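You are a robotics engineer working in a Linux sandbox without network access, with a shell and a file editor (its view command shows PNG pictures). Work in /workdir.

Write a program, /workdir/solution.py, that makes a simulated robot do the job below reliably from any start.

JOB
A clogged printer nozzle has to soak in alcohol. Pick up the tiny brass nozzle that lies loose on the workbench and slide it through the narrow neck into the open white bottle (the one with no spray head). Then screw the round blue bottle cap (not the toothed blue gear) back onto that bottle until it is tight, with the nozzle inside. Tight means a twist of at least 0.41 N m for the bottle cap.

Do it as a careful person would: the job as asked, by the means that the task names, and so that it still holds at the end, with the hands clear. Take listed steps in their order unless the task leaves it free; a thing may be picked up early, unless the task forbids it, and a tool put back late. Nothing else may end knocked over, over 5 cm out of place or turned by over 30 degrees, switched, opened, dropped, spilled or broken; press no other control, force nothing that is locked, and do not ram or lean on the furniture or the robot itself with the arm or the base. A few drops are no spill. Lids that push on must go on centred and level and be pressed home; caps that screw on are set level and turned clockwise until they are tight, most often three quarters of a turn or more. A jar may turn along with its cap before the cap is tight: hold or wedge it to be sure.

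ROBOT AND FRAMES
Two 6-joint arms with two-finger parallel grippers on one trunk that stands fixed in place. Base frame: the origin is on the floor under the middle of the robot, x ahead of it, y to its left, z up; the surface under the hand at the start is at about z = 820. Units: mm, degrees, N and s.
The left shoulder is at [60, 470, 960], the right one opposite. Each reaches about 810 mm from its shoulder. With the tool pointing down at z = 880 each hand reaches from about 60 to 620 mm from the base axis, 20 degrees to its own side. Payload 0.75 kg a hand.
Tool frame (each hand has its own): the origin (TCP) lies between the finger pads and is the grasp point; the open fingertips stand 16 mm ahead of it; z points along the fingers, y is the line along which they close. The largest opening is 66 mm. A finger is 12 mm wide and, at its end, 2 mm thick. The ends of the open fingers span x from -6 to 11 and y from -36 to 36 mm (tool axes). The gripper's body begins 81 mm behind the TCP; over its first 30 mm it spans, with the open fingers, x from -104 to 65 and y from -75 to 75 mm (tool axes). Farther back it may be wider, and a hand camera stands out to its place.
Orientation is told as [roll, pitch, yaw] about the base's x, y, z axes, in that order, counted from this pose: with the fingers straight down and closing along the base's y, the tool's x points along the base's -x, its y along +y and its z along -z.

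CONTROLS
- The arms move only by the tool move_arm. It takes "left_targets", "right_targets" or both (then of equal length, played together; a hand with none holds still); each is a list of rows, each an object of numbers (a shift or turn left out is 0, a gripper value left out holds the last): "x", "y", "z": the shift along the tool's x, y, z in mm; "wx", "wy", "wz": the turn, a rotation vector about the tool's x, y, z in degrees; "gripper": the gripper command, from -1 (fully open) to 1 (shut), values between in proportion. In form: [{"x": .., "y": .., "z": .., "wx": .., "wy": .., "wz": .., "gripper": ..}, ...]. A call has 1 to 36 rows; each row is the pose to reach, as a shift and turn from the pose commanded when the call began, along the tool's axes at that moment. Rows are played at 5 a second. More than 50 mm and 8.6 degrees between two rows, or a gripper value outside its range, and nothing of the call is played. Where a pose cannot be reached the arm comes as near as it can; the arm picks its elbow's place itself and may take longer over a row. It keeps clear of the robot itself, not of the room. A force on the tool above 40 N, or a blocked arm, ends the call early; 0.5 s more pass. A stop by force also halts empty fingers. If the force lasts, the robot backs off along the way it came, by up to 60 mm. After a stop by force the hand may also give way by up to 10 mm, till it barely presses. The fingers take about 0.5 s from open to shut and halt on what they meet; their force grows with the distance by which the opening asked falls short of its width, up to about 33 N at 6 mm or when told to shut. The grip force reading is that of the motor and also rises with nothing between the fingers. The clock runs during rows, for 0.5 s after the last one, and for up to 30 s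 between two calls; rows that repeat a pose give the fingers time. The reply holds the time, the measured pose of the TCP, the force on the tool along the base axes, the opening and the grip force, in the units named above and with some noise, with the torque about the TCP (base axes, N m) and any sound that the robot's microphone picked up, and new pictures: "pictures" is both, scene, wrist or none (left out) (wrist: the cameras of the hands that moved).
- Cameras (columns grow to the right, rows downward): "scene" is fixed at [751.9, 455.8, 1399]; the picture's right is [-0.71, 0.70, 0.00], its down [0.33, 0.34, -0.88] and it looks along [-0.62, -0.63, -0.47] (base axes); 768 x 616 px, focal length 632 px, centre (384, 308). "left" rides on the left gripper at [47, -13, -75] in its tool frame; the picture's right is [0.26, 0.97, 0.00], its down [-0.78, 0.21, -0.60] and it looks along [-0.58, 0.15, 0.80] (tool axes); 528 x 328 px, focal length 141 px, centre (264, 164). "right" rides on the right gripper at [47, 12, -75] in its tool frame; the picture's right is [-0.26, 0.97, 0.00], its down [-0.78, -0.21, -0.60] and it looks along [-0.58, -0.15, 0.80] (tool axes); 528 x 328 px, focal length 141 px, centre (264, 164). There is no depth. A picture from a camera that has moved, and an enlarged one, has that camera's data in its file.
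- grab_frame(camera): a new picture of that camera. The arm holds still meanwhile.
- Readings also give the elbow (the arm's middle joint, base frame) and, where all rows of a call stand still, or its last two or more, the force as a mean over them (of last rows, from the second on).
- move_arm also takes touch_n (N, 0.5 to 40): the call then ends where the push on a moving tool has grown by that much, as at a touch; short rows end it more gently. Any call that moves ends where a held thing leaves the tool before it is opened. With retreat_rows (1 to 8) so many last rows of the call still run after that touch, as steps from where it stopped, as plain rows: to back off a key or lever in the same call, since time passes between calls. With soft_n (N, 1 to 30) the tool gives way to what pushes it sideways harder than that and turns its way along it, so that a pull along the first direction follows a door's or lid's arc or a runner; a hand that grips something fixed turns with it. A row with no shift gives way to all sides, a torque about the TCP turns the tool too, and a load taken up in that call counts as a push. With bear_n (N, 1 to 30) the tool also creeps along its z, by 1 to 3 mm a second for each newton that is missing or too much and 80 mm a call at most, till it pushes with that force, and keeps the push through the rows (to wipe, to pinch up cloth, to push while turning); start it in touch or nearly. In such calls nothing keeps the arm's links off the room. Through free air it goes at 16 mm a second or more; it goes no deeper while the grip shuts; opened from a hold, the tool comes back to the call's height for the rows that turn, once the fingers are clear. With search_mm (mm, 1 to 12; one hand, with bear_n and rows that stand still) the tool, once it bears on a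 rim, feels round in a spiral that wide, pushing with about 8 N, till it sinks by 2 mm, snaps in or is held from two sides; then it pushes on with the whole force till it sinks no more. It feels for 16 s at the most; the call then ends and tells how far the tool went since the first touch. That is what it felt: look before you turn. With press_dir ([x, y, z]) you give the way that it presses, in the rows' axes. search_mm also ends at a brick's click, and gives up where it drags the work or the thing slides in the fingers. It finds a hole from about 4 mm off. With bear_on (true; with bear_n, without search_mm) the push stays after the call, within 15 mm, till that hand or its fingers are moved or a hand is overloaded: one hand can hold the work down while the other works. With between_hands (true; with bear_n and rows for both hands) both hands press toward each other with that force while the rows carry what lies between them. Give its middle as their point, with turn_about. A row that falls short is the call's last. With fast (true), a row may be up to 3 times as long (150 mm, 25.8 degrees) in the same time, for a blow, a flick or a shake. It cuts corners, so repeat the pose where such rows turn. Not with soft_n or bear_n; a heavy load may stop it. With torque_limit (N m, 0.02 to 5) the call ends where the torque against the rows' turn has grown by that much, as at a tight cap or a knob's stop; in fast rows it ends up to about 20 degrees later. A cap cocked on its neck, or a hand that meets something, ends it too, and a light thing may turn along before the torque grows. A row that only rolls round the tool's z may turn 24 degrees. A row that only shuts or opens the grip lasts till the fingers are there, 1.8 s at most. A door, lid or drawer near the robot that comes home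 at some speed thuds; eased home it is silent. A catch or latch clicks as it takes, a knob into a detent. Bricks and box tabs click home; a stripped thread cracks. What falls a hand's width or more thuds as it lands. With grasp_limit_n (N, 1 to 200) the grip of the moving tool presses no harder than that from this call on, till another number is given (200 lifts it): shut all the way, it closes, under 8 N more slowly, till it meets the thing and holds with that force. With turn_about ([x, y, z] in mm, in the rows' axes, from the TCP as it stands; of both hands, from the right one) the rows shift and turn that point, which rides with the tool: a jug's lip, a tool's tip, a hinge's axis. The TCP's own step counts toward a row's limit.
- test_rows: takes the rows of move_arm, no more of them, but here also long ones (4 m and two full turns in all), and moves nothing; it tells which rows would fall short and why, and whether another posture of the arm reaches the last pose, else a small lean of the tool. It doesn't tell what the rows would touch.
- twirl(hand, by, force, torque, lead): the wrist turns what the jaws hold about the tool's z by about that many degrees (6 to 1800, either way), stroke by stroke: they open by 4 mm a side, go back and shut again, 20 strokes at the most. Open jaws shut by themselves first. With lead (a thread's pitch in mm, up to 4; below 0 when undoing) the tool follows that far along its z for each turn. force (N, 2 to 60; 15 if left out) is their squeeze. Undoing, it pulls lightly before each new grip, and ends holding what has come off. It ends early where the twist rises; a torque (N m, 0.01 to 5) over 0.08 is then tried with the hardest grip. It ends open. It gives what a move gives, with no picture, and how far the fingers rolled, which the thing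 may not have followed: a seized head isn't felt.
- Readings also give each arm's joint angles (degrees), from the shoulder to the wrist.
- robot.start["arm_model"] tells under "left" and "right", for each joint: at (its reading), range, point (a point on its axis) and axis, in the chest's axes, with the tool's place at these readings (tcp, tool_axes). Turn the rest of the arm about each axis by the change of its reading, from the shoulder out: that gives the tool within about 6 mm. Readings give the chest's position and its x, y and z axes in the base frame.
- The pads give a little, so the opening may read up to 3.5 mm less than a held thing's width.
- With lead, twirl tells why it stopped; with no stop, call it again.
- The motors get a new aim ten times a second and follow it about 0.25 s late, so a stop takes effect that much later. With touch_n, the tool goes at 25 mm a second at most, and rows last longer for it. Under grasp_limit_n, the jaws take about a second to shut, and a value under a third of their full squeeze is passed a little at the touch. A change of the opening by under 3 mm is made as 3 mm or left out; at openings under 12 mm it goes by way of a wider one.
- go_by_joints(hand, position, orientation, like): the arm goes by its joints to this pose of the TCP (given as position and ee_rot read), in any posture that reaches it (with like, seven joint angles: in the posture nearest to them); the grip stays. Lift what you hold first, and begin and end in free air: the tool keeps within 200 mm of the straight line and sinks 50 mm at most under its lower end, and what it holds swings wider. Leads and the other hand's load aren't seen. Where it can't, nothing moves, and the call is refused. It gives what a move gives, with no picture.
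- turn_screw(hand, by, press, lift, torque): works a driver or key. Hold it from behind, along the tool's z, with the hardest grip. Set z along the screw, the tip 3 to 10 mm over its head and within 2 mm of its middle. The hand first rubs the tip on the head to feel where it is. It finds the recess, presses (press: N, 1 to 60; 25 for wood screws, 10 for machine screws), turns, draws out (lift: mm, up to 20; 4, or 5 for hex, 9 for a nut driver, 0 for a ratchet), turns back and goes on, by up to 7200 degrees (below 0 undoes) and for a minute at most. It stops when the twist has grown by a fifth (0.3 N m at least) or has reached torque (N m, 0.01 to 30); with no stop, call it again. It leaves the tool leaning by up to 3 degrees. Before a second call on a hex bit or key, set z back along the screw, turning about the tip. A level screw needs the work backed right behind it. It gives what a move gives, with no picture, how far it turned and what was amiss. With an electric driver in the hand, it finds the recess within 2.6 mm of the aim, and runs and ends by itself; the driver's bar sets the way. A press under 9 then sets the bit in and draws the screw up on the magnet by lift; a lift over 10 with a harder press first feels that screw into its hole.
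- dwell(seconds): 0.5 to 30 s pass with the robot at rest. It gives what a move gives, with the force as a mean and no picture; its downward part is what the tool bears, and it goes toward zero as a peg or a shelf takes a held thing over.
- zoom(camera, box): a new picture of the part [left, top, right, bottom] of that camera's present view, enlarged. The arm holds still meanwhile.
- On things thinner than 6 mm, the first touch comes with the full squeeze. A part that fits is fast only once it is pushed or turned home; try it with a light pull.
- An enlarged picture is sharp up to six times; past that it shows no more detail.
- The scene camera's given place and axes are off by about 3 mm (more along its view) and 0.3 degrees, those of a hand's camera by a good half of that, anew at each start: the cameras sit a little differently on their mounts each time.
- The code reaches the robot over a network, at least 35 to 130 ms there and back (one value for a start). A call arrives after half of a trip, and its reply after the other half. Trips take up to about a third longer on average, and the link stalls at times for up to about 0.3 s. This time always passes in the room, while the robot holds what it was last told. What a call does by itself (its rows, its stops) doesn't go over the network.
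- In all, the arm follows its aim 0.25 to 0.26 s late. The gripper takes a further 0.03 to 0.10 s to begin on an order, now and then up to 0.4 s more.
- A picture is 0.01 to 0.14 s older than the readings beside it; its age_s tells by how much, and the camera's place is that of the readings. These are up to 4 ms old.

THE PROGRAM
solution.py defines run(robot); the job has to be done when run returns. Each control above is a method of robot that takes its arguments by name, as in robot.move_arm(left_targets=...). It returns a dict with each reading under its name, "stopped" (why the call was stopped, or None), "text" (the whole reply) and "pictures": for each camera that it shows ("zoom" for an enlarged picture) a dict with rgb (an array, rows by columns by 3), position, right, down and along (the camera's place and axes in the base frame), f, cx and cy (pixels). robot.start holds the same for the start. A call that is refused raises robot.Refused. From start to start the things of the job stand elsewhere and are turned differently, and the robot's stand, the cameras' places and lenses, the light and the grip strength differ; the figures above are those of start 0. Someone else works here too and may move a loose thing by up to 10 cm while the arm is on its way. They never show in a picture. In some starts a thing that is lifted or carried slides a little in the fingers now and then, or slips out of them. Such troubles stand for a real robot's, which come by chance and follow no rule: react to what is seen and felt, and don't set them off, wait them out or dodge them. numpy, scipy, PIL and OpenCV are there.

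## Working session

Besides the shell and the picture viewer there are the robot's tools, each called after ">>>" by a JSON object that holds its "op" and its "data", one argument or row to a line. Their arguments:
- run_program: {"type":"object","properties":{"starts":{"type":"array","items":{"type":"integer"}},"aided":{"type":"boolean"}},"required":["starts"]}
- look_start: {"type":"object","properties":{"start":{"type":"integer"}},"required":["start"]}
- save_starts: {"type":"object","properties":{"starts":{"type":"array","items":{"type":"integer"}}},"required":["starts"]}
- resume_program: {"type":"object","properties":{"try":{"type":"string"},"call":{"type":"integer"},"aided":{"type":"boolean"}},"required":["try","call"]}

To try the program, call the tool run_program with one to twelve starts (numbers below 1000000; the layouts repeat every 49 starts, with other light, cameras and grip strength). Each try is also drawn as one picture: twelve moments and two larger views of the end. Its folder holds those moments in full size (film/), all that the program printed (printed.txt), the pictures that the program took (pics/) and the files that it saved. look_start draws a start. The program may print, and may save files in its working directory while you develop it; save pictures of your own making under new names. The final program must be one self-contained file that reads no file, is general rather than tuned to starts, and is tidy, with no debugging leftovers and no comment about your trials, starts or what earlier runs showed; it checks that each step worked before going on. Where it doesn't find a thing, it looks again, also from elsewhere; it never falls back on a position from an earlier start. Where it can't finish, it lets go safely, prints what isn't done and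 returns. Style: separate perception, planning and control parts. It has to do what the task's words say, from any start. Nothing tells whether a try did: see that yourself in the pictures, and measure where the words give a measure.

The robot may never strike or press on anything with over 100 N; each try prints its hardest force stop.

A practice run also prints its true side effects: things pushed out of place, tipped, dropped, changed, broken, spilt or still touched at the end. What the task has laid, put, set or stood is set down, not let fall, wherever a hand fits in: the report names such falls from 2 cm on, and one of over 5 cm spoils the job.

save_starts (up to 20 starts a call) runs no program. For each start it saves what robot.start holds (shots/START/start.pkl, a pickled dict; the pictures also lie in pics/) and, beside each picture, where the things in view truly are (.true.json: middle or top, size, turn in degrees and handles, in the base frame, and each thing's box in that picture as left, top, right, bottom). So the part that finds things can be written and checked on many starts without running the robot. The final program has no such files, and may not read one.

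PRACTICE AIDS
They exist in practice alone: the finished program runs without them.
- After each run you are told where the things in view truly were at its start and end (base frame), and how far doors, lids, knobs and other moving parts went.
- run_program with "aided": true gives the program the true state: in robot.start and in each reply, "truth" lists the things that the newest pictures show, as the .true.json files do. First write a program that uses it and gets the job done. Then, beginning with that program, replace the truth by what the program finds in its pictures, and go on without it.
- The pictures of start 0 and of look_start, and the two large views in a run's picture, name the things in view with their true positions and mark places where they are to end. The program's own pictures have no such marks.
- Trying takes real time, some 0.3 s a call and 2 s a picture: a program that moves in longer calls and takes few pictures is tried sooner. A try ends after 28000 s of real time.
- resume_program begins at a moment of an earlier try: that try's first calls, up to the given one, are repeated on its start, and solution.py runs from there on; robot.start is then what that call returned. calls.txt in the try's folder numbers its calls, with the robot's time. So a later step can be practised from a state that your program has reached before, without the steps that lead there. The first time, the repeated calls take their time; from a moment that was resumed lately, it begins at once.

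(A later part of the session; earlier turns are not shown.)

```bash
cd /workdir; ls; ls dev dev/src runs; cat dev/src/0_head.py; cat dev/src/1_perception.py
```

```text
dev
pics
runs
shots
solution.py
start0
dev:
__pycache__
an1.py
an2.py
an3.py
an4.py
build.sh
lib.py
m1.png
m2.png
mont.py
sol.py
src
summ.py
tp1.py

dev/src:
0_head.py
1_perception.py

runs:
003_start6
004_start6
004_start9
005_start6
006_start6
007_start6
008_start6
009_start6
010_start6
"""Put the brass nozzle into the alcohol bottle and screw the blue cap on tight.

The file has four parts: perception (pictures to poses), planning (postures and places),
control (moving the soft arms precisely) and the job itself. Units are mm, degrees and N.
"""
from dataclasses import dataclass, replace

import cv2
import numpy as np
from scipy import ndimage
from scipy.spatial.transform import Rotation

UP = np.array([0.0, 0.0, 1.0])
BENCH_Z = 820.0
WORK_AREA = np.array([[190.0, -520.0], [760.0, 620.0]])

# Outlines of the things as (height, radius), from the foot up.
BOTTLE_PROFILE = np.array([(0, 30), (4, 33), (120, 33), (124, 32.7), (128, 31.6), (132, 29.8),
                           (135, 27.7), (155, 14), (158, 13), (178, 13)])
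CAP_PROFILE = np.array([(0, 16), (15, 16), (16, 15)])
NOZZLE_PROFILE = np.array([(0, 3), (14.4, 3), (14.5, 4.3), (18, 4.3), (18.1, 3.2), (21, 0.6)])
BOTTLE_HEIGHT, BOTTLE_RADIUS, NECK_RADIUS, MOUTH_RADIUS = 178.0, 33.0, 13.0, 11.6
RING_HEIGHT, RING_RADIUS = 161.0, 16.0
BAND_BOTTOM, BAND_TOP = 92.8, 107.3
CAP_HEIGHT, CAP_RADIUS = 16.0, 16.0
NOZZLE_LENGTH = 21.0
FINGER_REACH, FULL_OPENING = 16.0, 66.0


class StepFailed(Exception):
    """A step of the job did not work out."""


def unit(vectors):
    vectors = np.asarray(vectors, float)
    return vectors / np.maximum(np.linalg.norm(vectors, axis=-1, keepdims=True), 1e-9)


def length(vector):
    return float(np.linalg.norm(vector))


def level(vector):
    """The horizontal part of a vector."""
    return np.asarray(vector, float) * [1, 1, 0]


def turn(rotation_vector):
    return Rotation.from_rotvec(np.asarray(rotation_vector, float), degrees=True).as_matrix()


def turn_of(matrix):
    return Rotation.from_matrix(matrix).as_rotvec(degrees=True)


def angle_between(a, b):
    return float(np.degrees(np.arccos(np.clip(unit(a) @ unit(b), -1, 1))))


def swing(source, target):
    """The smallest turn that takes one direction into another."""
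    return turn(unit(np.cross(source, target)) * angle_between(source, target))


def ramp(values, low, high):
    return np.clip((values - low) / (high - low), 0, 1)


@dataclass(frozen=True)
class Pose:
    """Where a round thing is: the middle of its foot, its axis, and how well that fitted."""
    foot: np.ndarray
    axis: np.ndarray
    quality: float = 0.0

    def at(self, height):
        return self.foot + height * self.axis

    @property
    def frame(self):
        return swing(UP, self.axis)


# ======================================================================================
# Perception
# ======================================================================================

WOOD_CHROMA = np.array([0.14, 0.22])
BLUE_EDGE, WHITE_EDGE, MOUTH_EDGE, SHADE_EDGE, BRASS_EDGE = range(5)


def chroma(rgb):
    """Redness and yellowness, log(R/G) and log(G/B), damped in the dark."""
    logs = np.log(rgb + 10.0)
    return logs[..., :2] - logs[..., 1:]


def colour_cast(rgb):
    """A camera's cast, judged by how the wooden bench looks in it."""
    pixels = rgb.reshape(-1, 3).astype(np.float32)
    tints = chroma(pixels)
    wood = ((pixels[:, 0] > 90) & (pixels[:, 0] < 250) & (tints[:, 0] > 0.02) & (tints[:, 0] < 0.35)
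            & (tints[:, 1] > 0.05) & (tints[:, 1] < 0.45))
    return np.median(tints[wood], axis=0) - WOOD_CHROMA if wood.mean() > 0.01 else np.zeros(2)


class Picture:
    """One camera picture with its pinhole model and colour measures."""

    def __init__(self, data, cast, shift=0.0):
        self.rgb = np.asarray(data["rgb"], np.float32)
        self.eye = np.asarray(data["position"], float) + shift
        self.axes = unit([data["right"], data["down"], data["along"]])
        self.focal = float(data["f"])
        self.centre = np.array([data["cx"], data["cy"]], float) - 0.5
        self.size = np.array(self.rgb.shape[1::-1])
        self.cast = cast
        self.dark_limit = 0.4 * np.percentile(self.rgb.max(axis=2), 90)

    def project(self, points):
        local = (np.asarray(points, float) - self.eye) @ self.axes.T
        return self.centre + self.focal * local[..., :2] / np.maximum(local[..., 2:], 1e-3)

    def scale(self, points):
        """Pixels per mm at these points."""
        return self.focal / np.maximum((np.asarray(points, float) - self.eye) @ self.axes[2], 1e-3)

    def ray(self, pixel):
        return unit(np.append((np.asarray(pixel, float) - self.centre) / self.focal, 1) @ self.axes)

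    def on_level(self, pixel, z):
        """Where a pixel's ray meets a height; None if it does not go down to it."""
        ray = self.ray(pixel)
        return self.eye + ray * (z - self.eye[2]) / ray[2] if ray[2] < -0.05 else None

    def inside(self, pixels, margin=0):
        return np.all((pixels >= margin) & (pixels <= self.size - 1 - margin), axis=-1)

    @staticmethod
    def sample(image, pixels):
        """Bilinear samples of an image at a two-dimensional array of pixels."""
        pixels = np.clip(pixels, -10, 10000).astype(np.float32)
        return cv2.remap(image, pixels[..., 0], pixels[..., 1], cv2.INTER_LINEAR,
                         borderMode=cv2.BORDER_REPLICATE)

    def tints(self, rgb):
        return np.moveaxis(chroma(rgb) - self.cast, -1, 0)

    def blueness(self, rgb):
        red, yellow = self.tints(rgb)
        return ramp(-red - yellow, 0.3, 0.6)

    def brassiness(self, rgb):
        red, yellow = self.tints(rgb)
        return ramp(yellow, 0.45, 0.8) * ramp(red, -0.05, 0.05) * ramp(yellow - red, 0.1, 0.3)

    def whiteness(self, rgb):
        red, yellow = self.tints(rgb)
        bright = ramp(rgb.max(axis=-1), 0.9 * self.dark_limit, 1.3 * self.dark_limit)
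        return ramp(np.abs(red + yellow), 0.36, 0.2) * bright

    def woodiness(self, rgb):
        red, yellow = self.tints(rgb)
        warm = (red + yellow > 0.14) | (rgb[..., 0] > 250) & (yellow > 0.05)
        return warm & (red > -0.1) & (red < 0.45) & (yellow < 0.65) & ~self.darkness(rgb)

    def darkness(self, rgb):
        """Black like the fingers."""
        red, yellow = self.tints(rgb)
        return (rgb.max(axis=-1) < self.dark_limit) & (red + yellow > -0.4) & (yellow < 0.45)


# ---- Edges that a round thing shows to an eye, in the thing's own frame ----

def edges_of(points, normals, kind, keep=True):
    """Rows of point, outward normal (across the line of sight) and kind of edge."""
    rows = np.column_stack([points, unit(normals), np.full(len(points), kind)])
    return rows[np.broadcast_to(keep, len(rows))]


def circle_edges(eye, height, radius, outward, kind, count, facing=-1.0, tube=0.0):
    """A circle's edges; outward is the (radial, axial) way from the colour named by kind."""
    angles = np.linspace(0, 2 * np.pi, count, endpoint=False)
    radial = np.column_stack([np.cos(angles), np.sin(angles), np.zeros(count)])
    points = radial * radius + UP * height
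    sight = unit(eye - points)
    normals = unit(np.cross(np.cross(UP, radial), sight))
    side = np.sum(normals * (outward[0] * radial + outward[1] * UP), axis=1)
    normals *= np.sign(side)[:, None]
    keep = (np.abs(side) > 0.1) & (np.sum(radial * sight, axis=1) > facing)
    return edges_of(points + tube * normals, normals, kind, keep)


def side_edges(eye, profile, heights, kind):
    """The two side outlines of a body of revolution."""
    heights = np.asarray(heights, float)
    radii = np.interp(heights, *profile.T)
    slopes = (np.interp(heights + 0.5, *profile.T) - np.interp(heights - 0.5, *profile.T))
    cosines = (radii + slopes * (eye[2] - heights)) / max(length(eye[:2]), 1e-3)
    parts = []
    for sign in (-1, 1):
        angles = np.arctan2(eye[1], eye[0]) + sign * np.arccos(np.clip(cosines, -1, 1))
        radial = np.column_stack([np.cos(angles), np.sin(angles), np.zeros(len(angles))])
        parts.append(edges_of(radial * radii[:, None] + np.outer(heights, UP),
                              radial - np.outer(slopes, UP), kind, np.abs(cosines) < 1))
    return np.vstack(parts)


def in_sight(points, eye, profile):
    """Which points a body of revolution does not hide from the eye."""
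    probes = points[:, None] + np.geomspace(1.5, 200, 30)[:, None] * unit(eye - points)[:, None]
    radii = np.interp(probes[..., 2], *profile.T, left=0, right=0)
    return ~(np.hypot(probes[..., 0], probes[..., 1]) < radii - 0.3).any(axis=1)


def bottle_edges(eye):
    side_heights = np.r_[12:90:8, 111:120:4, 120:136:0.7, 137:155:3, 165:178:2.5]
    parts = [circle_edges(eye, RING_HEIGHT, RING_RADIUS - 1, (1, 0), BLUE_EDGE, 90, tube=1.0),
             circle_edges(eye, BAND_TOP, BOTTLE_RADIUS, (0, 1), BLUE_EDGE, 48, facing=0.15),
             circle_edges(eye, BAND_BOTTOM, BOTTLE_RADIUS, (0, -1), BLUE_EDGE, 48, facing=0.15),
             side_edges(eye, BOTTLE_PROFILE, side_heights, WHITE_EDGE)]
    if eye[2] - BOTTLE_HEIGHT > 0.15 * length(eye[:2]):
        parts.append(circle_edges(eye, BOTTLE_HEIGHT, MOUTH_RADIUS, (1, 0), MOUTH_EDGE, 60))
    edges = np.vstack(parts)
    return edges[in_sight(edges[:, :3], eye, BOTTLE_PROFILE)]


def cap_edges(eye):
    top = circle_edges(eye, CAP_HEIGHT - 1, CAP_RADIUS - 1, (1, 0), BLUE_EDGE, 72, tube=1.0)
    far = top[:, :2] @ eye[:2] < CAP_RADIUS ** 2
    return np.vstack([top[far], side_edges(eye, CAP_PROFILE, np.arange(2, 15, 3), BLUE_EDGE),
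                      circle_edges(eye, 0, CAP_RADIUS, (1, 0), BLUE_EDGE, 72, facing=0.03),
                      circle_edges(eye, CAP_HEIGHT - 1, CAP_RADIUS, (1, 0), SHADE_EDGE, 60, facing=0.15)])


def nozzle_edges(eye):
    head = circle_edges(eye, 18, 4.3, (1, 0), BRASS_EDGE, 20)
    edges = np.vstack([side_edges(eye, NOZZLE_PROFILE, np.r_[0.5:13.8:0.8, 15.5, 17, 19, 20], BRASS_EDGE),
                       circle_edges(eye, 0, 3, (1, 0), BRASS_EDGE, 28, facing=0.0),
                       head[head[:, :2] @ eye[:2] < 0]])
    just_outside = edges[:, :3] + 0.6 * edges[:, 3:6]
    behind = just_outside + 100 * unit(just_outside - eye)
    clear = in_sight(just_outside, eye, NOZZLE_PROFILE)
    return edges[clear & in_sight(just_outside, behind, NOZZLE_PROFILE)]


# ---- Fitting a pose to the edges in a picture ----

def edge_plausibility(picture, kinds, inner, outer):
    """How well the colours on both sides of each candidate edge suit its kind, 0 to 1."""
    contrast = np.log((outer.sum(axis=-1) + 30) / (inner.sum(axis=-1) + 30))
    inner_blue, outer_blue = picture.blueness(inner), picture.blueness(outer)
    inner_red, inner_yellow = picture.tints(inner)
    outer_red, outer_yellow = picture.tints(outer)
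    warmer = outer_red + outer_yellow - inner_red - inner_yellow
    open_air = ~picture.darkness(outer)
    by_kind = [ramp(warmer, 0.15, 0.45) * ramp(inner_red + inner_yellow, -0.1, -0.35) * open_air,
               ramp(np.abs(warmer), 0.06, 0.2) * picture.whiteness(inner) * open_air,
               ramp(contrast, 0.04, 0.2) * picture.whiteness(outer) * (1 - inner_blue),
               ramp(-contrast, 0.03, 0.15) * inner_blue * outer_blue,
               ramp(inner_yellow - outer_yellow, 0.1, 0.35) * ramp(inner_yellow, 0.35, 0.55) * open_air]
    return np.choose(kinds[:, None], by_kind)


def measure_edges(picture, pixels, directions, kinds, reach):
    """Search along each direction for the edge; gives its offset in pixels and a weight."""
    step = max(0.5, reach / 14)
    gap = int(round(max(1.5 / step, 2)))
    offsets = np.arange(-int(reach / step) - gap - 1, int(reach / step) + gap + 2) * step
    smooth = cv2.GaussianBlur(picture.rgb, (0, 0), max(0.6, 0.7 * step))
    colours = picture.sample(smooth, pixels[:, None] + offsets[:, None] * directions[:, None])
    slope = np.linalg.norm(colours[:, 2:] - colours[:, :-2], axis=-1)[:, gap - 1:1 - gap]
    plausible = edge_plausibility(picture, kinds, colours[:, :-2 * gap], colours[:, 2 * gap:])
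    offsets = offsets[gap:-gap]
    left, middle, right = slope[:, :-2], slope[:, 1:-1], slope[:, 2:]
    peaks = (middle >= left) & (middle > right) & (middle > 2.5)
    scores = peaks * plausible[:, 1:-1] * np.sqrt(middle) * np.exp(-(offsets[1:-1] / reach) ** 2)
    best = np.arange(len(pixels)), scores.argmax(axis=1)
    curvature = np.minimum(left[best] - 2 * middle[best] + right[best], -1e-6)
    found = offsets[1:-1][best[1]] + step * np.clip(0.5 * (left[best] - right[best]) / curvature, -1, 1)
    return found, plausible[:, 1:-1][best] * (scores[best] > 0)


def visible_edges(picture, model, pose, hidden):
    """The model's edges that this picture can show: points, normals, kinds and pixels."""
    frame = pose.frame
    edges = model((picture.eye - pose.foot) @ frame)
    points, normals = pose.foot + edges[:, :3] @ frame.T, edges[:, 3:6] @ frame.T
    pixels = picture.project(points)
    keep = picture.inside(pixels, 3)
    if hidden is not None:
        columns, rows = np.clip(pixels, 0, picture.size - 1).astype(int).T
        keep &= ~hidden[rows, columns]
    return points[keep], normals[keep], edges[keep, 6].astype(int), pixels[keep]


def fit_pose(picture, model, guess, pivot, reach, lean=4.0, depth=30.0, height=30.0, hidden=None):
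    """Refine a pose until the model's edges lie on those of the picture.

    The search starts reach mm wide. Lean (degrees), depth (along the line of sight) and height
    tell how far the guess may be off, for the point at the pivot height. The result's quality is
    the share of the edges in view that were found in place.
    """
    pose, quality = guess, 0.0
    sight = unit(guess.at(pivot) - picture.eye)
    belief = np.zeros((8, 6))
    belief[:3, :3], belief[3:6, 3:] = np.eye(3) / 50, np.eye(3) / lean
    belief[6, :3], belief[7, :3] = sight / depth, UP / height
    scale = float(picture.scale(guess.at(pivot)))
    finest = max(2.0, 0.6 * scale)
    for width in np.r_[np.geomspace(max(reach * scale, finest), finest, 9), finest, finest]:
        points, normals, kinds, pixels = visible_edges(picture, model, pose, hidden)
        if len(points) < 10:
            return replace(pose, quality=0.0)
        across = normals @ picture.axes[:2].T
        found, weights = measure_edges(picture, pixels, unit(across), kinds, width)
        gain = picture.scale(points) / np.linalg.norm(across, axis=1)
        levers = np.radians(np.cross(points - pose.at(pivot), normals))
        jacobian = np.hstack([normals, levers]) * gain[:, None]
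        drift = np.r_[pose.at(pivot) - guess.at(pivot), turn_of(swing(guess.axis, pose.axis))]
        change = np.zeros(6)
        for spread in (0.7 * width, 0.4 * width, 0.25 * width, 0.25 * width):
            misses = found - jacobian @ change
            rows = (np.sqrt(weights / (1 + (misses / spread) ** 2) ** 2) / width)[:, None]
            change = np.linalg.lstsq(np.vstack([jacobian * rows, belief]),
                                     np.r_[found * rows[:, 0], -belief @ drift], rcond=None)[0]
        axis = turn(change[3:]) @ pose.axis
        pose = Pose(pose.at(pivot) + change[:3] - pivot * axis, axis)
        in_place = (weights > 0.3) & (np.abs(found - jacobian @ change) < 0.55 * finest)
        covered = picture.darkness(picture.sample(picture.rgb, (pixels + 2 * unit(across))[None]))[0]
        quality = in_place.sum() / max((in_place | ~covered).sum(), 0.4 * len(points), 25)
    return replace(pose, quality=float(quality))


# ---- Finding the things ----

def in_work_area(point):
    return point is not None and bool(np.all((point[:2] > WORK_AREA[0]) & (point[:2] < WORK_AREA[1])))


def blobs(mask, least_area):
    """The pixels (column, row) of each connected patch of a mask."""
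    labels, _ = ndimage.label(mask, np.ones((3, 3)))
    for number, window in enumerate(ndimage.find_objects(labels), 1):
        rows, columns = np.nonzero(labels[window] == number)
        if len(rows) >= least_area:
            yield np.column_stack([columns + window[1].start, rows + window[0].start])


def outline_mask(picture, pose, profile, margin=0.0):
    """The pixels that a convex body of revolution covers."""
    angles = np.linspace(0, 2 * np.pi, 36, endpoint=False)
    heights = profile[:, 0] + margin * np.sign(profile[:, 0] - profile[-1, 0] / 2)
    points = np.vstack([np.column_stack([(r + margin) * np.cos(angles), (r + margin) * np.sin(angles),
                                         np.full(len(angles), h)]) for h, r in zip(heights, profile[:, 1])])
    pixels = np.clip(picture.project(pose.foot + points @ pose.frame.T), -4000, 4000)
    mask = np.zeros(picture.rgb.shape[:2], np.uint8)
    cv2.fillConvexPoly(mask, cv2.convexHull((pixels * 16).astype(np.int32)), 1, shift=4)
    return mask > 0


def bottle_template_scores(picture, feet, axis, tolerance, hidden):
    """How much the picture looks like the bottle standing at each of these feet, 0 to 1."""
    blue, white = picture.blueness(picture.rgb), picture.whiteness(picture.rgb)
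    shown = ~picture.darkness(picture.rgb) & (True if hidden is None else ~hidden)
    size = 1 + 2 * int(round(tolerance * np.median(picture.scale(feet + RING_HEIGHT * axis)) / 2))
    near_blue = cv2.dilate(blue * shown, np.ones((size, size)))
    maps = np.dstack([near_blue, white * shown, shown]).astype(np.float32)
    toward = unit(picture.eye - feet - np.outer((picture.eye - feet) @ axis, axis))
    across = np.cross(axis, toward)
    groups = [([RING_HEIGHT], 14.8, 100, 0), ([(BAND_BOTTOM + BAND_TOP) / 2], BOTTLE_RADIUS, 55, 0),
              ([118, 134, 146], None, 60, 1), ([169], None, 45, 1), ([25, 82], None, 45, 1)]
    total, weight, worst = np.zeros(len(feet)), np.zeros(len(feet)), np.ones(len(feet))
    for heights, radius, span, channel in groups:
        angles, heights = (a.ravel() for a in np.meshgrid(np.radians(np.linspace(-span, span, 7)), heights))
        radii = radius or np.interp(heights, *BOTTLE_PROFILE.T)
        points = (feet[:, None] + np.outer(heights, axis) + (radii * np.cos(angles))[:, None] * toward[:, None]
                  + (radii * np.sin(angles))[:, None] * across[:, None])
        pixels = picture.project(points)
        values = picture.sample(maps, pixels) * picture.inside(pixels)[..., None]
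        seen = values[..., 2].mean(axis=1)
        match = np.minimum(values[..., channel].mean(axis=1) / np.maximum(seen, 1e-3), 1)
        total, weight = total + match * seen, weight + seen
        worst = np.minimum(worst, 1 - seen * (1 - match))
    return (total / np.maximum(weight + 0.5, 3.5) + 0.5 * worst) / 1.5


def best_bottle(picture, feet, axis, tolerance, hidden=None, tries=4, **beliefs):
    """Fit the bottle at the few feet that look most like it; the best fit, or None."""
    scores, fits = bottle_template_scores(picture, feet, axis, tolerance, hidden), []
    for _ in range(tries):
        best = int(scores.argmax())
        if scores[best] < 0.35:
            break
        fits.append(fit_pose(picture, bottle_edges, Pose(feet[best], axis), RING_HEIGHT, 2 * tolerance,
                             hidden=hidden, **beliefs))
        if fits[-1].quality > 0.75:
            break
        scores[np.linalg.norm(feet - feet[best], axis=1) < 3 * tolerance] = 0
    fit = max(fits, key=lambda pose: pose.quality, default=None)
    return fit if fit is not None and fit.quality > 0.4 else None


def find_bottle(picture):
    """The bottle, standing anywhere on the bench."""
    x, y = np.meshgrid(*(np.arange(low, high, 5.0) for low, high in WORK_AREA.T))
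    feet = np.column_stack([x.ravel(), y.ravel(), np.full(x.size, BENCH_Z)])
    return best_bottle(picture, feet, UP, 4.0, lean=2.0, height=5.0, tries=6)


def find_bottle_near(picture, guess, within, hidden=None):
    """The bottle, close to where it is expected."""
    sight = swing(UP, guess.at(RING_HEIGHT) - picture.eye)
    sideways = np.linspace(-within, within, 25)
    shifts = np.stack(np.meshgrid(sideways, sideways, np.linspace(-within, within, 7)), -1).reshape(-1, 3)
    return best_bottle(picture, guess.foot + shifts @ sight.T, guess.axis, max(within / 10, 1.5), hidden)


def find_caps(picture, bench_z=BENCH_Z):
    """Blue things on the bench with the size and outline of the cap, the best fit first."""
    blue, found = picture.blueness(picture.rgb) > 0.5, []
    for blob in blobs(blue, 20):
        middle = picture.on_level(blob.mean(axis=0), bench_z + CAP_HEIGHT / 2)
        if not in_work_area(middle):
            continue
        guess = Pose(middle - UP * CAP_HEIGHT / 2, UP)
        outline = outline_mask(picture, guess, CAP_PROFILE)
        common = outline[blob[:, 1], blob[:, 0]].sum()
        if common / (outline.sum() + len(blob) - common) > 0.5:
            fit = fit_pose(picture, cap_edges, guess, CAP_HEIGHT / 2, 5.0, lean=3.0, height=6.0)
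            filled = blue[outline_mask(picture, fit, CAP_PROFILE, -1.5)]
            if fit.quality > 0.5 and filled.size and filled.mean() > 0.85:
                found.append(fit)
    return sorted(found, key=lambda pose: -pose.quality)


def brass_specks(picture, bench_z=BENCH_Z):
    """Small brass-coloured patches on the bench: (likeness, middle, pixels), likeliest first."""
    brass = cv2.GaussianBlur(picture.brassiness(picture.rgb), (0, 0), 0.7)
    wood, found = picture.woodiness(picture.rgb), []
    for blob in blobs(brass > 0.3, 3):
        pixel = blob.mean(axis=0)
        middle = picture.on_level(pixel, bench_z + NOZZLE_LENGTH / 3)
        if not in_work_area(middle):
            continue
        scale = float(picture.scale(middle))
        area = len(blob) / scale ** 2 * (picture.ray(pixel) @ picture.axes[2])
        extent = 2 * np.linalg.norm(blob - pixel, axis=1).max() / scale
        if not (25 < area < 330 and extent < 38):
            continue
        angles = np.linspace(0, 2 * np.pi, 24, endpoint=False)
        around = pixel + (0.5 * extent + 8) * scale * np.column_stack([np.cos(angles), np.sin(angles)])
        columns, rows = np.clip(around, 0, picture.size - 1).astype(int).T
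        likeness = (np.percentile(brass[blob[:, 1], blob[:, 0]], 75) * (0.3 + wood[rows, columns].mean())
                    * np.exp(-np.log(area / 125) ** 2))
        found.append((float(likeness), middle, blob))
    return sorted(found, key=lambda speck: -speck[0])


def fit_nozzle(picture, blob, bench_z=BENCH_Z):
    """The nozzle, standing or lying, that best explains a brass patch."""
    pixel = blob.mean(axis=0)
    long_way = np.linalg.svd(blob - pixel, full_matrices=False)[2][0]
    lying_middle = picture.on_level(pixel, bench_z + 3.7)
    along = unit(picture.on_level(pixel + long_way, bench_z + 3.7) - lying_middle)
    guesses = [Pose(picture.on_level(pixel, bench_z + 10.5) - 10.5 * UP, UP)]
    guesses += [Pose(lying_middle - 10.5 * axis, axis) for axis in unit([along + 0.07 * UP, 0.07 * UP - along])]
    fits = [fit_pose(picture, nozzle_edges, guess, 10.5, 3.0, lean=lean, height=4.0)
            for guess, lean in zip(guesses, (2.0, 6.0, 6.0))]
    return max(fits, key=lambda pose: pose.quality + (0.1 if pose.axis[2] > 0.7 else 0))
```

```bash
cd /workdir; cat dev/lib.py; cat solution.py; cat dev/tp1.py; cat dev/mont.py
```

```text
import numpy as np, pickle
from scipy.spatial.transform import Rotation as Rot
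R0 = np.diag([-1., 1, -1])
def rot_of(rpy): return Rot.from_euler('xyz', rpy, degrees=True).as_matrix() @ R0
def rv(v): return Rot.from_rotvec(np.asarray(v, float), degrees=True).as_matrix()
def rvec(R): return Rot.from_matrix(R).as_rotvec(degrees=True)
def unit(v): v = np.asarray(v, float); return v / np.linalg.norm(v)
def proj(p, X):
    d = np.asarray(X, float) - p['position']
    z = d @ p['along']
    return np.stack([p['cx'] + p['f'] * (d @ p['right']) / z, p['cy'] + p['f'] * (d @ p['down']) / z], -1)
J = [0, 1, 3, 4, 5, 6]
class Kin:
    def __init__(s, start, side):
        m = start['arm_model'][side]
        c = np.array(start['chest position'])
        s.at = np.array(m['at'])[J]; s.rng = np.array(m['range'])[J]
        s.pt = np.array(m['point'])[J] + c
        s.ax = np.array([unit(a) for a in np.array(m['axis'])[J]])
        s.p0 = np.array(m['tcp']) + c
        s.R0 = Rot.from_matrix(np.array(m['tool_axes']).T).as_matrix()
    def fk(s, q, jac=False):
        R = np.eye(3); t = np.zeros(3); A = []; P = []
        for a, p, d in zip(s.ax, s.pt, np.asarray(q) - s.at):
            A.append(R @ a); P.append(R @ p + t)
            Q = rv(a * d)
            t = t + R @ (p - Q @ p); R = R @ Q
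        p = R @ s.p0 + t; R = R @ s.R0
        if not jac: return p, R
        A = np.array(A); P = np.array(P)
        return p, R, np.vstack([np.cross(A, p - P).T * np.pi / 180, A.T]), P
    def ik(s, p, R, q):
        q = np.array(q, float)
        for _ in range(60):
            p1, R1, Jm, _ = s.fk(q, True)
            e = np.r_[p - p1, rvec(R @ R1.T)]
            W = np.r_[1, 1, 1, 3, 3, 3]
            if np.abs(e).max() < 1e-3: return q, True
            A = Jm * W[:, None]
            dq = np.linalg.solve(A.T @ A + 0.01 * np.eye(6), A.T @ (e * W))
            dq *= min(1, 15 / np.abs(dq).max())
            q = np.clip(q + dq, s.rng[:, 0], s.rng[:, 1])
        return q, False
def pose(r, side): return np.array(r[side + '_position'], float), rot_of(r[side + '_ee_rot'])
def joints(r, side): return np.array(r[side + '_joint angles'], float)[J]
def frame(az, tilt, roll=0):
    """tool leaning by tilt toward azimuth az, camera on the near side for roll 0"""
    return rv([0, 0, az]) @ rv([0, -tilt, 0]) @ R0 @ rv([0, 0, roll])
class Arm:
    def __init__(s, robot, side, log):
        s.robot = robot; s.side = side; s.log = log
        s.r = robot.start
        s.kin = Kin(robot.start, side)
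        s.cp, s.cR = pose(s.r, side)
        s.g = -1
    @property
    def p(s): return pose(s.r, s.side)[0]
    @property
    def R(s): return pose(s.r, s.side)[1]
    @property
    def q(s): return joints(s.r, s.side)
    def cmd(s, p, R=None, g=None, step=30, astep=7, hold=0, **kw):
        R = s.cR if R is None else R
        d = s.cR.T @ (np.asarray(p, float) - s.cp); w = rvec(s.cR.T @ R)
        n = int(max(1, np.ceil(np.linalg.norm(d) / step), np.ceil(np.linalg.norm(w) / astep)))
        if n + hold > 36:
            s.cmd(s.cp + s.cR @ d / 2, s.cR @ rv(w / 2), g, step, astep, 0, **kw)
            return s.cmd(p, R, g, step, astep, hold, **kw)
        if g is not None: s.g = g
        rows = [dict(zip(['x', 'y', 'z', 'wx', 'wy', 'wz'], map(float, np.r_[d, w] * min(k, n) / n)), gripper=float(s.g)) for k in range(1, n + 1 + hold)]
        s.r = s.robot.move_arm(**{s.side + '_targets': rows}, **kw)
        s.cp, s.cR = np.array(p, float), R
        s.log.append(dict(side=s.side, cp=s.cp.copy(), cR=s.cR.copy(), r={k: v for k, v in s.r.items() if k != 'pictures'}))
        if s.r['stopped']: print('STOPPED', s.r['stopped'])
        return s.r
    def go(s, p, R, n=4, tol=0.7, **kw):
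        p = np.asarray(p, float)
        s.cmd(p, R, **kw)
        for _ in range(n):
            e = p - s.p; w = rvec(R @ s.R.T)
            if np.linalg.norm(e) < tol and np.linalg.norm(w) < 0.5: break
            s.cmd(s.cp + e, rv(w) @ s.cR)
        return s.r
    def show(s, tag=''):
        r = s.r; k = s.side
        print(tag, 't', r['t'], 'p', r[k + '_position'], 'rot', r[k + '_ee_rot'], 'lag', np.round(s.cp - s.p, 1), 'F', r[k + '_wrist_force'], 'M', r[k + '_moment'], 'w', r[k + '_width'], 'gf', r[k + '_grip_force'], r['stopped'] or '')
def truth(r): return {t['name']: t for t in r['truth']}
import json, cv2
def load(path):
    p = json.load(open(path[:-4] + '.json'))
    p = {k: (np.array(v) if isinstance(v, list) else v) for k, v in p.items()}
    p['rgb'] = cv2.imread(path)[:, :, ::-1].copy()
    return p
class Arm2(Arm):
    PLAY = np.array([0.2, 1.0, 0.38, 0.3, 0.3, 0.3])
    def __init__(s, *a):
        super().__init__(*a)
        s.bias = np.array([0, -0.6, -0.15, 0, 0, 0.])
    def qm(s): return s.kin.ik(s.p, s.R, s.q)[0]
    def step(s, p, R, learn=True, **kw):
        q = s.qm(); qt, ok = s.kin.ik(np.asarray(p, float), R, q)
        if not ok: print('IK FAIL')
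        d = qt - q
        sg = np.sign(d) * (np.abs(d) > np.array([.04, .04, .06, .12, .12, .2]))
        qc = np.where(sg != 0, qt + s.bias + sg * s.PLAY, q + s.bias)
        s.cmd(*s.kin.fk(qc), **kw)
        q1 = s.qm()
        upd = sg != 0
        moved = (q1 - q) * sg > 0.05
        lag = qc - q1 - sg * s.PLAY
        gain = np.where(np.abs(d) > 3, 0.8, 0.5)
        if learn: s.bias += np.where(upd, gain * (lag - s.bias), 0)
    def go(s, p, R, n=5, tol=0.8, verbose=False, **kw):
        errs = []
        for _ in range(n):
            s.step(p, R, **kw)
            e = np.linalg.norm(p - s.p); w = np.linalg.norm(rvec(R @ s.R.T))
            errs.append((round(float(e), 1), round(float(w), 1)))
            if e < tol and w < 0.7: break
        if verbose: print(errs, s.bias.round(2))
C_TOOL = np.array([[0, 0, 1.], [0, 1, 0], [-1, 0, 0]])
class Kin2:
    def __init__(s, start, side):
        m = start['arm_model'][side]; c = np.array(start['chest position'])
        s.at = np.array(m['at'])[J]; s.rng = np.array(m['range'])[J]
        pt = np.array(m['point'])[J] + c
        s.S = pt[1]; s.sg = np.sign(m['axis'][0][2])
        s.L1 = np.linalg.norm(pt[2] - pt[1]); s.L2 = np.linalg.norm(pt[4] - pt[2]); s.L3 = np.linalg.norm(np.array(m['tcp']) + c - pt[4])
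        az = np.radians(s.sg * s.at[0]); out = np.array([np.cos(az), np.sin(az), 0])
        s.off = np.degrees(np.arctan2((pt[2] - pt[1]) @ out, (pt[2] - pt[1])[2])) - s.at[1]
    def fk(s, q):
        Z = rv([0, 0, s.sg * q[0]]); F = Z @ rv([0, q[1] + q[2] - 90, 0])
        W = s.S + Z @ rv([0, q[1] + s.off, 0]) @ [0, 0, s.L1] + F[:, 0] * s.L2
        R = F @ rv([s.sg * q[3], 0, 0]) @ rv([0, q[4], 0]) @ rv([s.sg * q[5], 0, 0]) @ C_TOOL
        return W + R[:, 2] * s.L3, R
    def ik(s, p, R, q=None):
        d = p - R[:, 2] * s.L3 - s.S
        az = np.degrees(np.arctan2(d[1], d[0])); r = np.hypot(d[0], d[1]); D = np.linalg.norm(d)
        if D > s.L1 + s.L2: return np.array(q), False
        el = np.degrees(np.arctan2(d[2], r))
        a1 = np.degrees(np.arccos((s.L1**2 + D**2 - s.L2**2) / (2 * s.L1 * D))); a2 = np.degrees(np.arccos((s.L2**2 + D**2 - s.L1**2) / (2 * s.L2 * D)))
        q1 = 90 - el - a1 - s.off; ph = a2 - el
        M = (rv([0, 0, az]) @ rv([0, ph, 0])).T @ R @ C_TOOL.T
        a = np.degrees(np.arctan2(M[1, 0], -M[2, 0])); a = (a + 90) % 180 - 90
        N = rv([-a, 0, 0]) @ M
        b = np.degrees(np.arctan2(-N[2, 0], N[0, 0])); c = np.degrees(np.arctan2(-N[1, 2], N[1, 1]))
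        return np.array([s.sg * az, q1, ph + 90 - q1, s.sg * a, b, s.sg * c]), True
def rpy_of(R): return Rot.from_matrix(R @ R0.T).as_euler('xyz', degrees=True)
class Arm3(Arm2):
    def __init__(s, *a):
        super().__init__(*a); s.kin = Kin2(s.robot.start, s.side)
    def jgo(s, p, R):
        q, ok = s.kin.ik(np.asarray(p, float), R)
        s.r = s.robot.go_by_joints(hand=s.side, position=[float(x) for x in p], orientation=[float(x) for x in rpy_of(R)], like=[float(x) for x in np.insert(q, 2, 0)])
        s.cp, s.cR = np.array(p, float), R

def relax(a):
    a.cmd(*a.kin.fk(a.qm() + a.bias))
import sys; sys.path.insert(0, '/workdir/dev')
from lib import *
def run(robot):
    log = []
    T = truth(robot.start)
    b = np.array(T['alcohol bottle']['centre']); c = np.array(T['bottle cap']['centre'])
    L = Arm3(robot, 'left', log); A = Arm3(robot, 'right', log)
    sc = robot.start['pictures']['scene']
    def azim(side, X): return np.degrees(np.arctan2(X[1] - (470 if side == 'left' else -470), X[0] - 60))
    def scene(X, half=70):
        u = np.clip(proj(sc, X), [half * 1.25, half], [768 - half * 1.25, 616 - half])
        T = truth(robot.zoom(camera='scene', box=[int(u[0] - half * 1.25), int(u[1] - half), int(u[0] + half * 1.25), int(u[1] + half)]))
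        print('   ', [(k[-6:], t['centre'], t['tilt'], t['yaw']) for k, t in T.items() if k in ('alcohol bottle', 'bottle cap')])
        return T
    def wz(a, half=60):
        robot.zoom(camera=a.side, box=[int(264 - half * 1.6), 140 - half, int(264 + half * 1.6), 140 + half])
    G = frame(azim('right', c), 0)
    A.go(c + [0, 0, 60], G); A.go(c + [0, 0, 11], G, step=10); wz(A)
    A.cmd(A.cp, g=1, hold=3); A.show('cap'); scene(c); wz(A)
    A.go(c + [0, 0, 60], G, n=1); A.go(np.array([330, -250, 1030]), G, n=2); A.show('up'); wz(A)
    F = frame(azim('left', b), 85)
    g = np.array([b[0], b[1], 958]) - 3.8 * F[:, 1] - 3 * F[:, 2]
    L.jgo(g - F[:, 2] * 100 + [0, 0, 100], F)
    L.go(g + [0, 0, 40], F); L.go(g + [0, 0, 5], F)
    g[2] = 820 + 117
    L.go(g, F, n=2, step=5, learn=False); L.show('on'); scene(g)
    L.cmd(L.cp, g=1, hold=3); L.show('shut'); scene(g)
    L.go(g + [0, 0, 8], F, n=2, step=3); L.show('lift'); scene(g)
    g2 = np.array([400, -90, g[2]])
    L.go(g2 + [0, 0, 8], F, n=1, step=8); L.show('carried'); scene(g2)
    L.go(g2 - [0, 0, 1], F, n=2, step=3, learn=False); relax(L); L.show('down'); T = scene(g2)
    m = np.array(T['alcohol bottle']['centre']); m[2] = 998
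    G = frame(azim('right', m), 0)
    A.go(m + [0, 0, 50], G); A.show('over'); wz(A)
    for gap in (15, 5, 3):
        T = scene(m, 50); cc = np.array(T['bottle cap']['centre'])
        A.go(A.p + m + [0, 0, 8 + gap] - cc, G, step=8); A.show(f'gap{gap}')
    wz(A); T = scene(m, 50); wz(L, 100)
    for k in range(4):
        A.step(A.p - [0, 0, 4], G, learn=False, step=3); A.show('down'); T = scene(m, 50)
    wz(A)
    for k in range(3):
        r = robot.twirl(hand='right', by=180, force=15, torque=0.5, lead=3); A.r = r; A.show('twirl')
        print([l for l in r['text'].split('\n') if not l.startswith(('left_', 'right_', 'chest', 't:'))]); T = scene(m, 50); L.r = r; L.show('  L')
    wz(A)
import sys,time; sys.path.insert(0,'/workdir/dev')
import numpy as np, pickle, json, os
from sol import *
np.set_printoptions(precision=1,suppress=True,linewidth=200)
cams=sys.argv[1].split(',')
for i in sorted(int(x) for x in os.listdir('shots')):
    s=pickle.load(open(f'shots/{i}/start.pkl','rb'))
    T={}
    for c in ['scene','left','right']:
        for t in json.load(open(f'shots/{i}/pics/000_{c}.true.json'))['things']: T.setdefault(t['name'],t)
    for c in cams:
        d=s['pictures'][c]; p=Picture(d,colour_cast(d['rgb'])); t0=time.time()
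        b=find_bottle(p); caps=find_caps(p); sp=brass_specks(p)
        tn=np.array(T['brass nozzle']['centre'])
        rank=[k for k,x in enumerate(sp) if np.linalg.norm((x[1]-tn)[:2])<45]
        print(i,c,(p.cast*100).round(),'B',b and ((b.at(89)-T['alcohol bottle']['centre']),round(b.quality,2)),'C',[((x.at(8)-T['bottle cap']['centre']) if 'bottle cap' in T else x.at(8),round(x.quality,2)) for x in caps],'N',rank[:1],[round(x[0],2) for x in sp[:3]],round(time.time()-t0,1))
import sys,cv2,numpy as np
def mont(paths,out,cols=3,scale=1.0,labels=None):
    ims=[]
    for i,p in enumerate(paths):
        im=cv2.imread(p) if isinstance(p,str) else p.copy()
        if scale!=1: im=cv2.resize(im,None,fx=scale,fy=scale,interpolation=cv2.INTER_AREA if scale<1 else cv2.INTER_CUBIC)
        lab=labels[i] if labels else (p[-28:] if isinstance(p,str) else str(i))
        cv2.putText(im,str(lab),(4,14),cv2.FONT_HERSHEY_SIMPLEX,0.5,(0,0,0),3);cv2.putText(im,str(lab),(4,14),cv2.FONT_HERSHEY_SIMPLEX,0.5,(0,255,255),1)
        ims.append(im)
    h=max(i.shape[0] for i in ims);w=max(i.shape[1] for i in ims)
    rows=(len(ims)+cols-1)//cols
    M=np.zeros((rows*h,cols*w,3),np.uint8)
    for k,im in enumerate(ims):
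        r,c=divmod(k,cols);M[r*h:r*h+im.shape[0],c*w:c*w+im.shape[1]]=im
    cv2.imwrite(out,M)
if __name__=='__main__':
    mont(sys.argv[4:],sys.argv[1],int(sys.argv[2]),float(sys.argv[3]))
```

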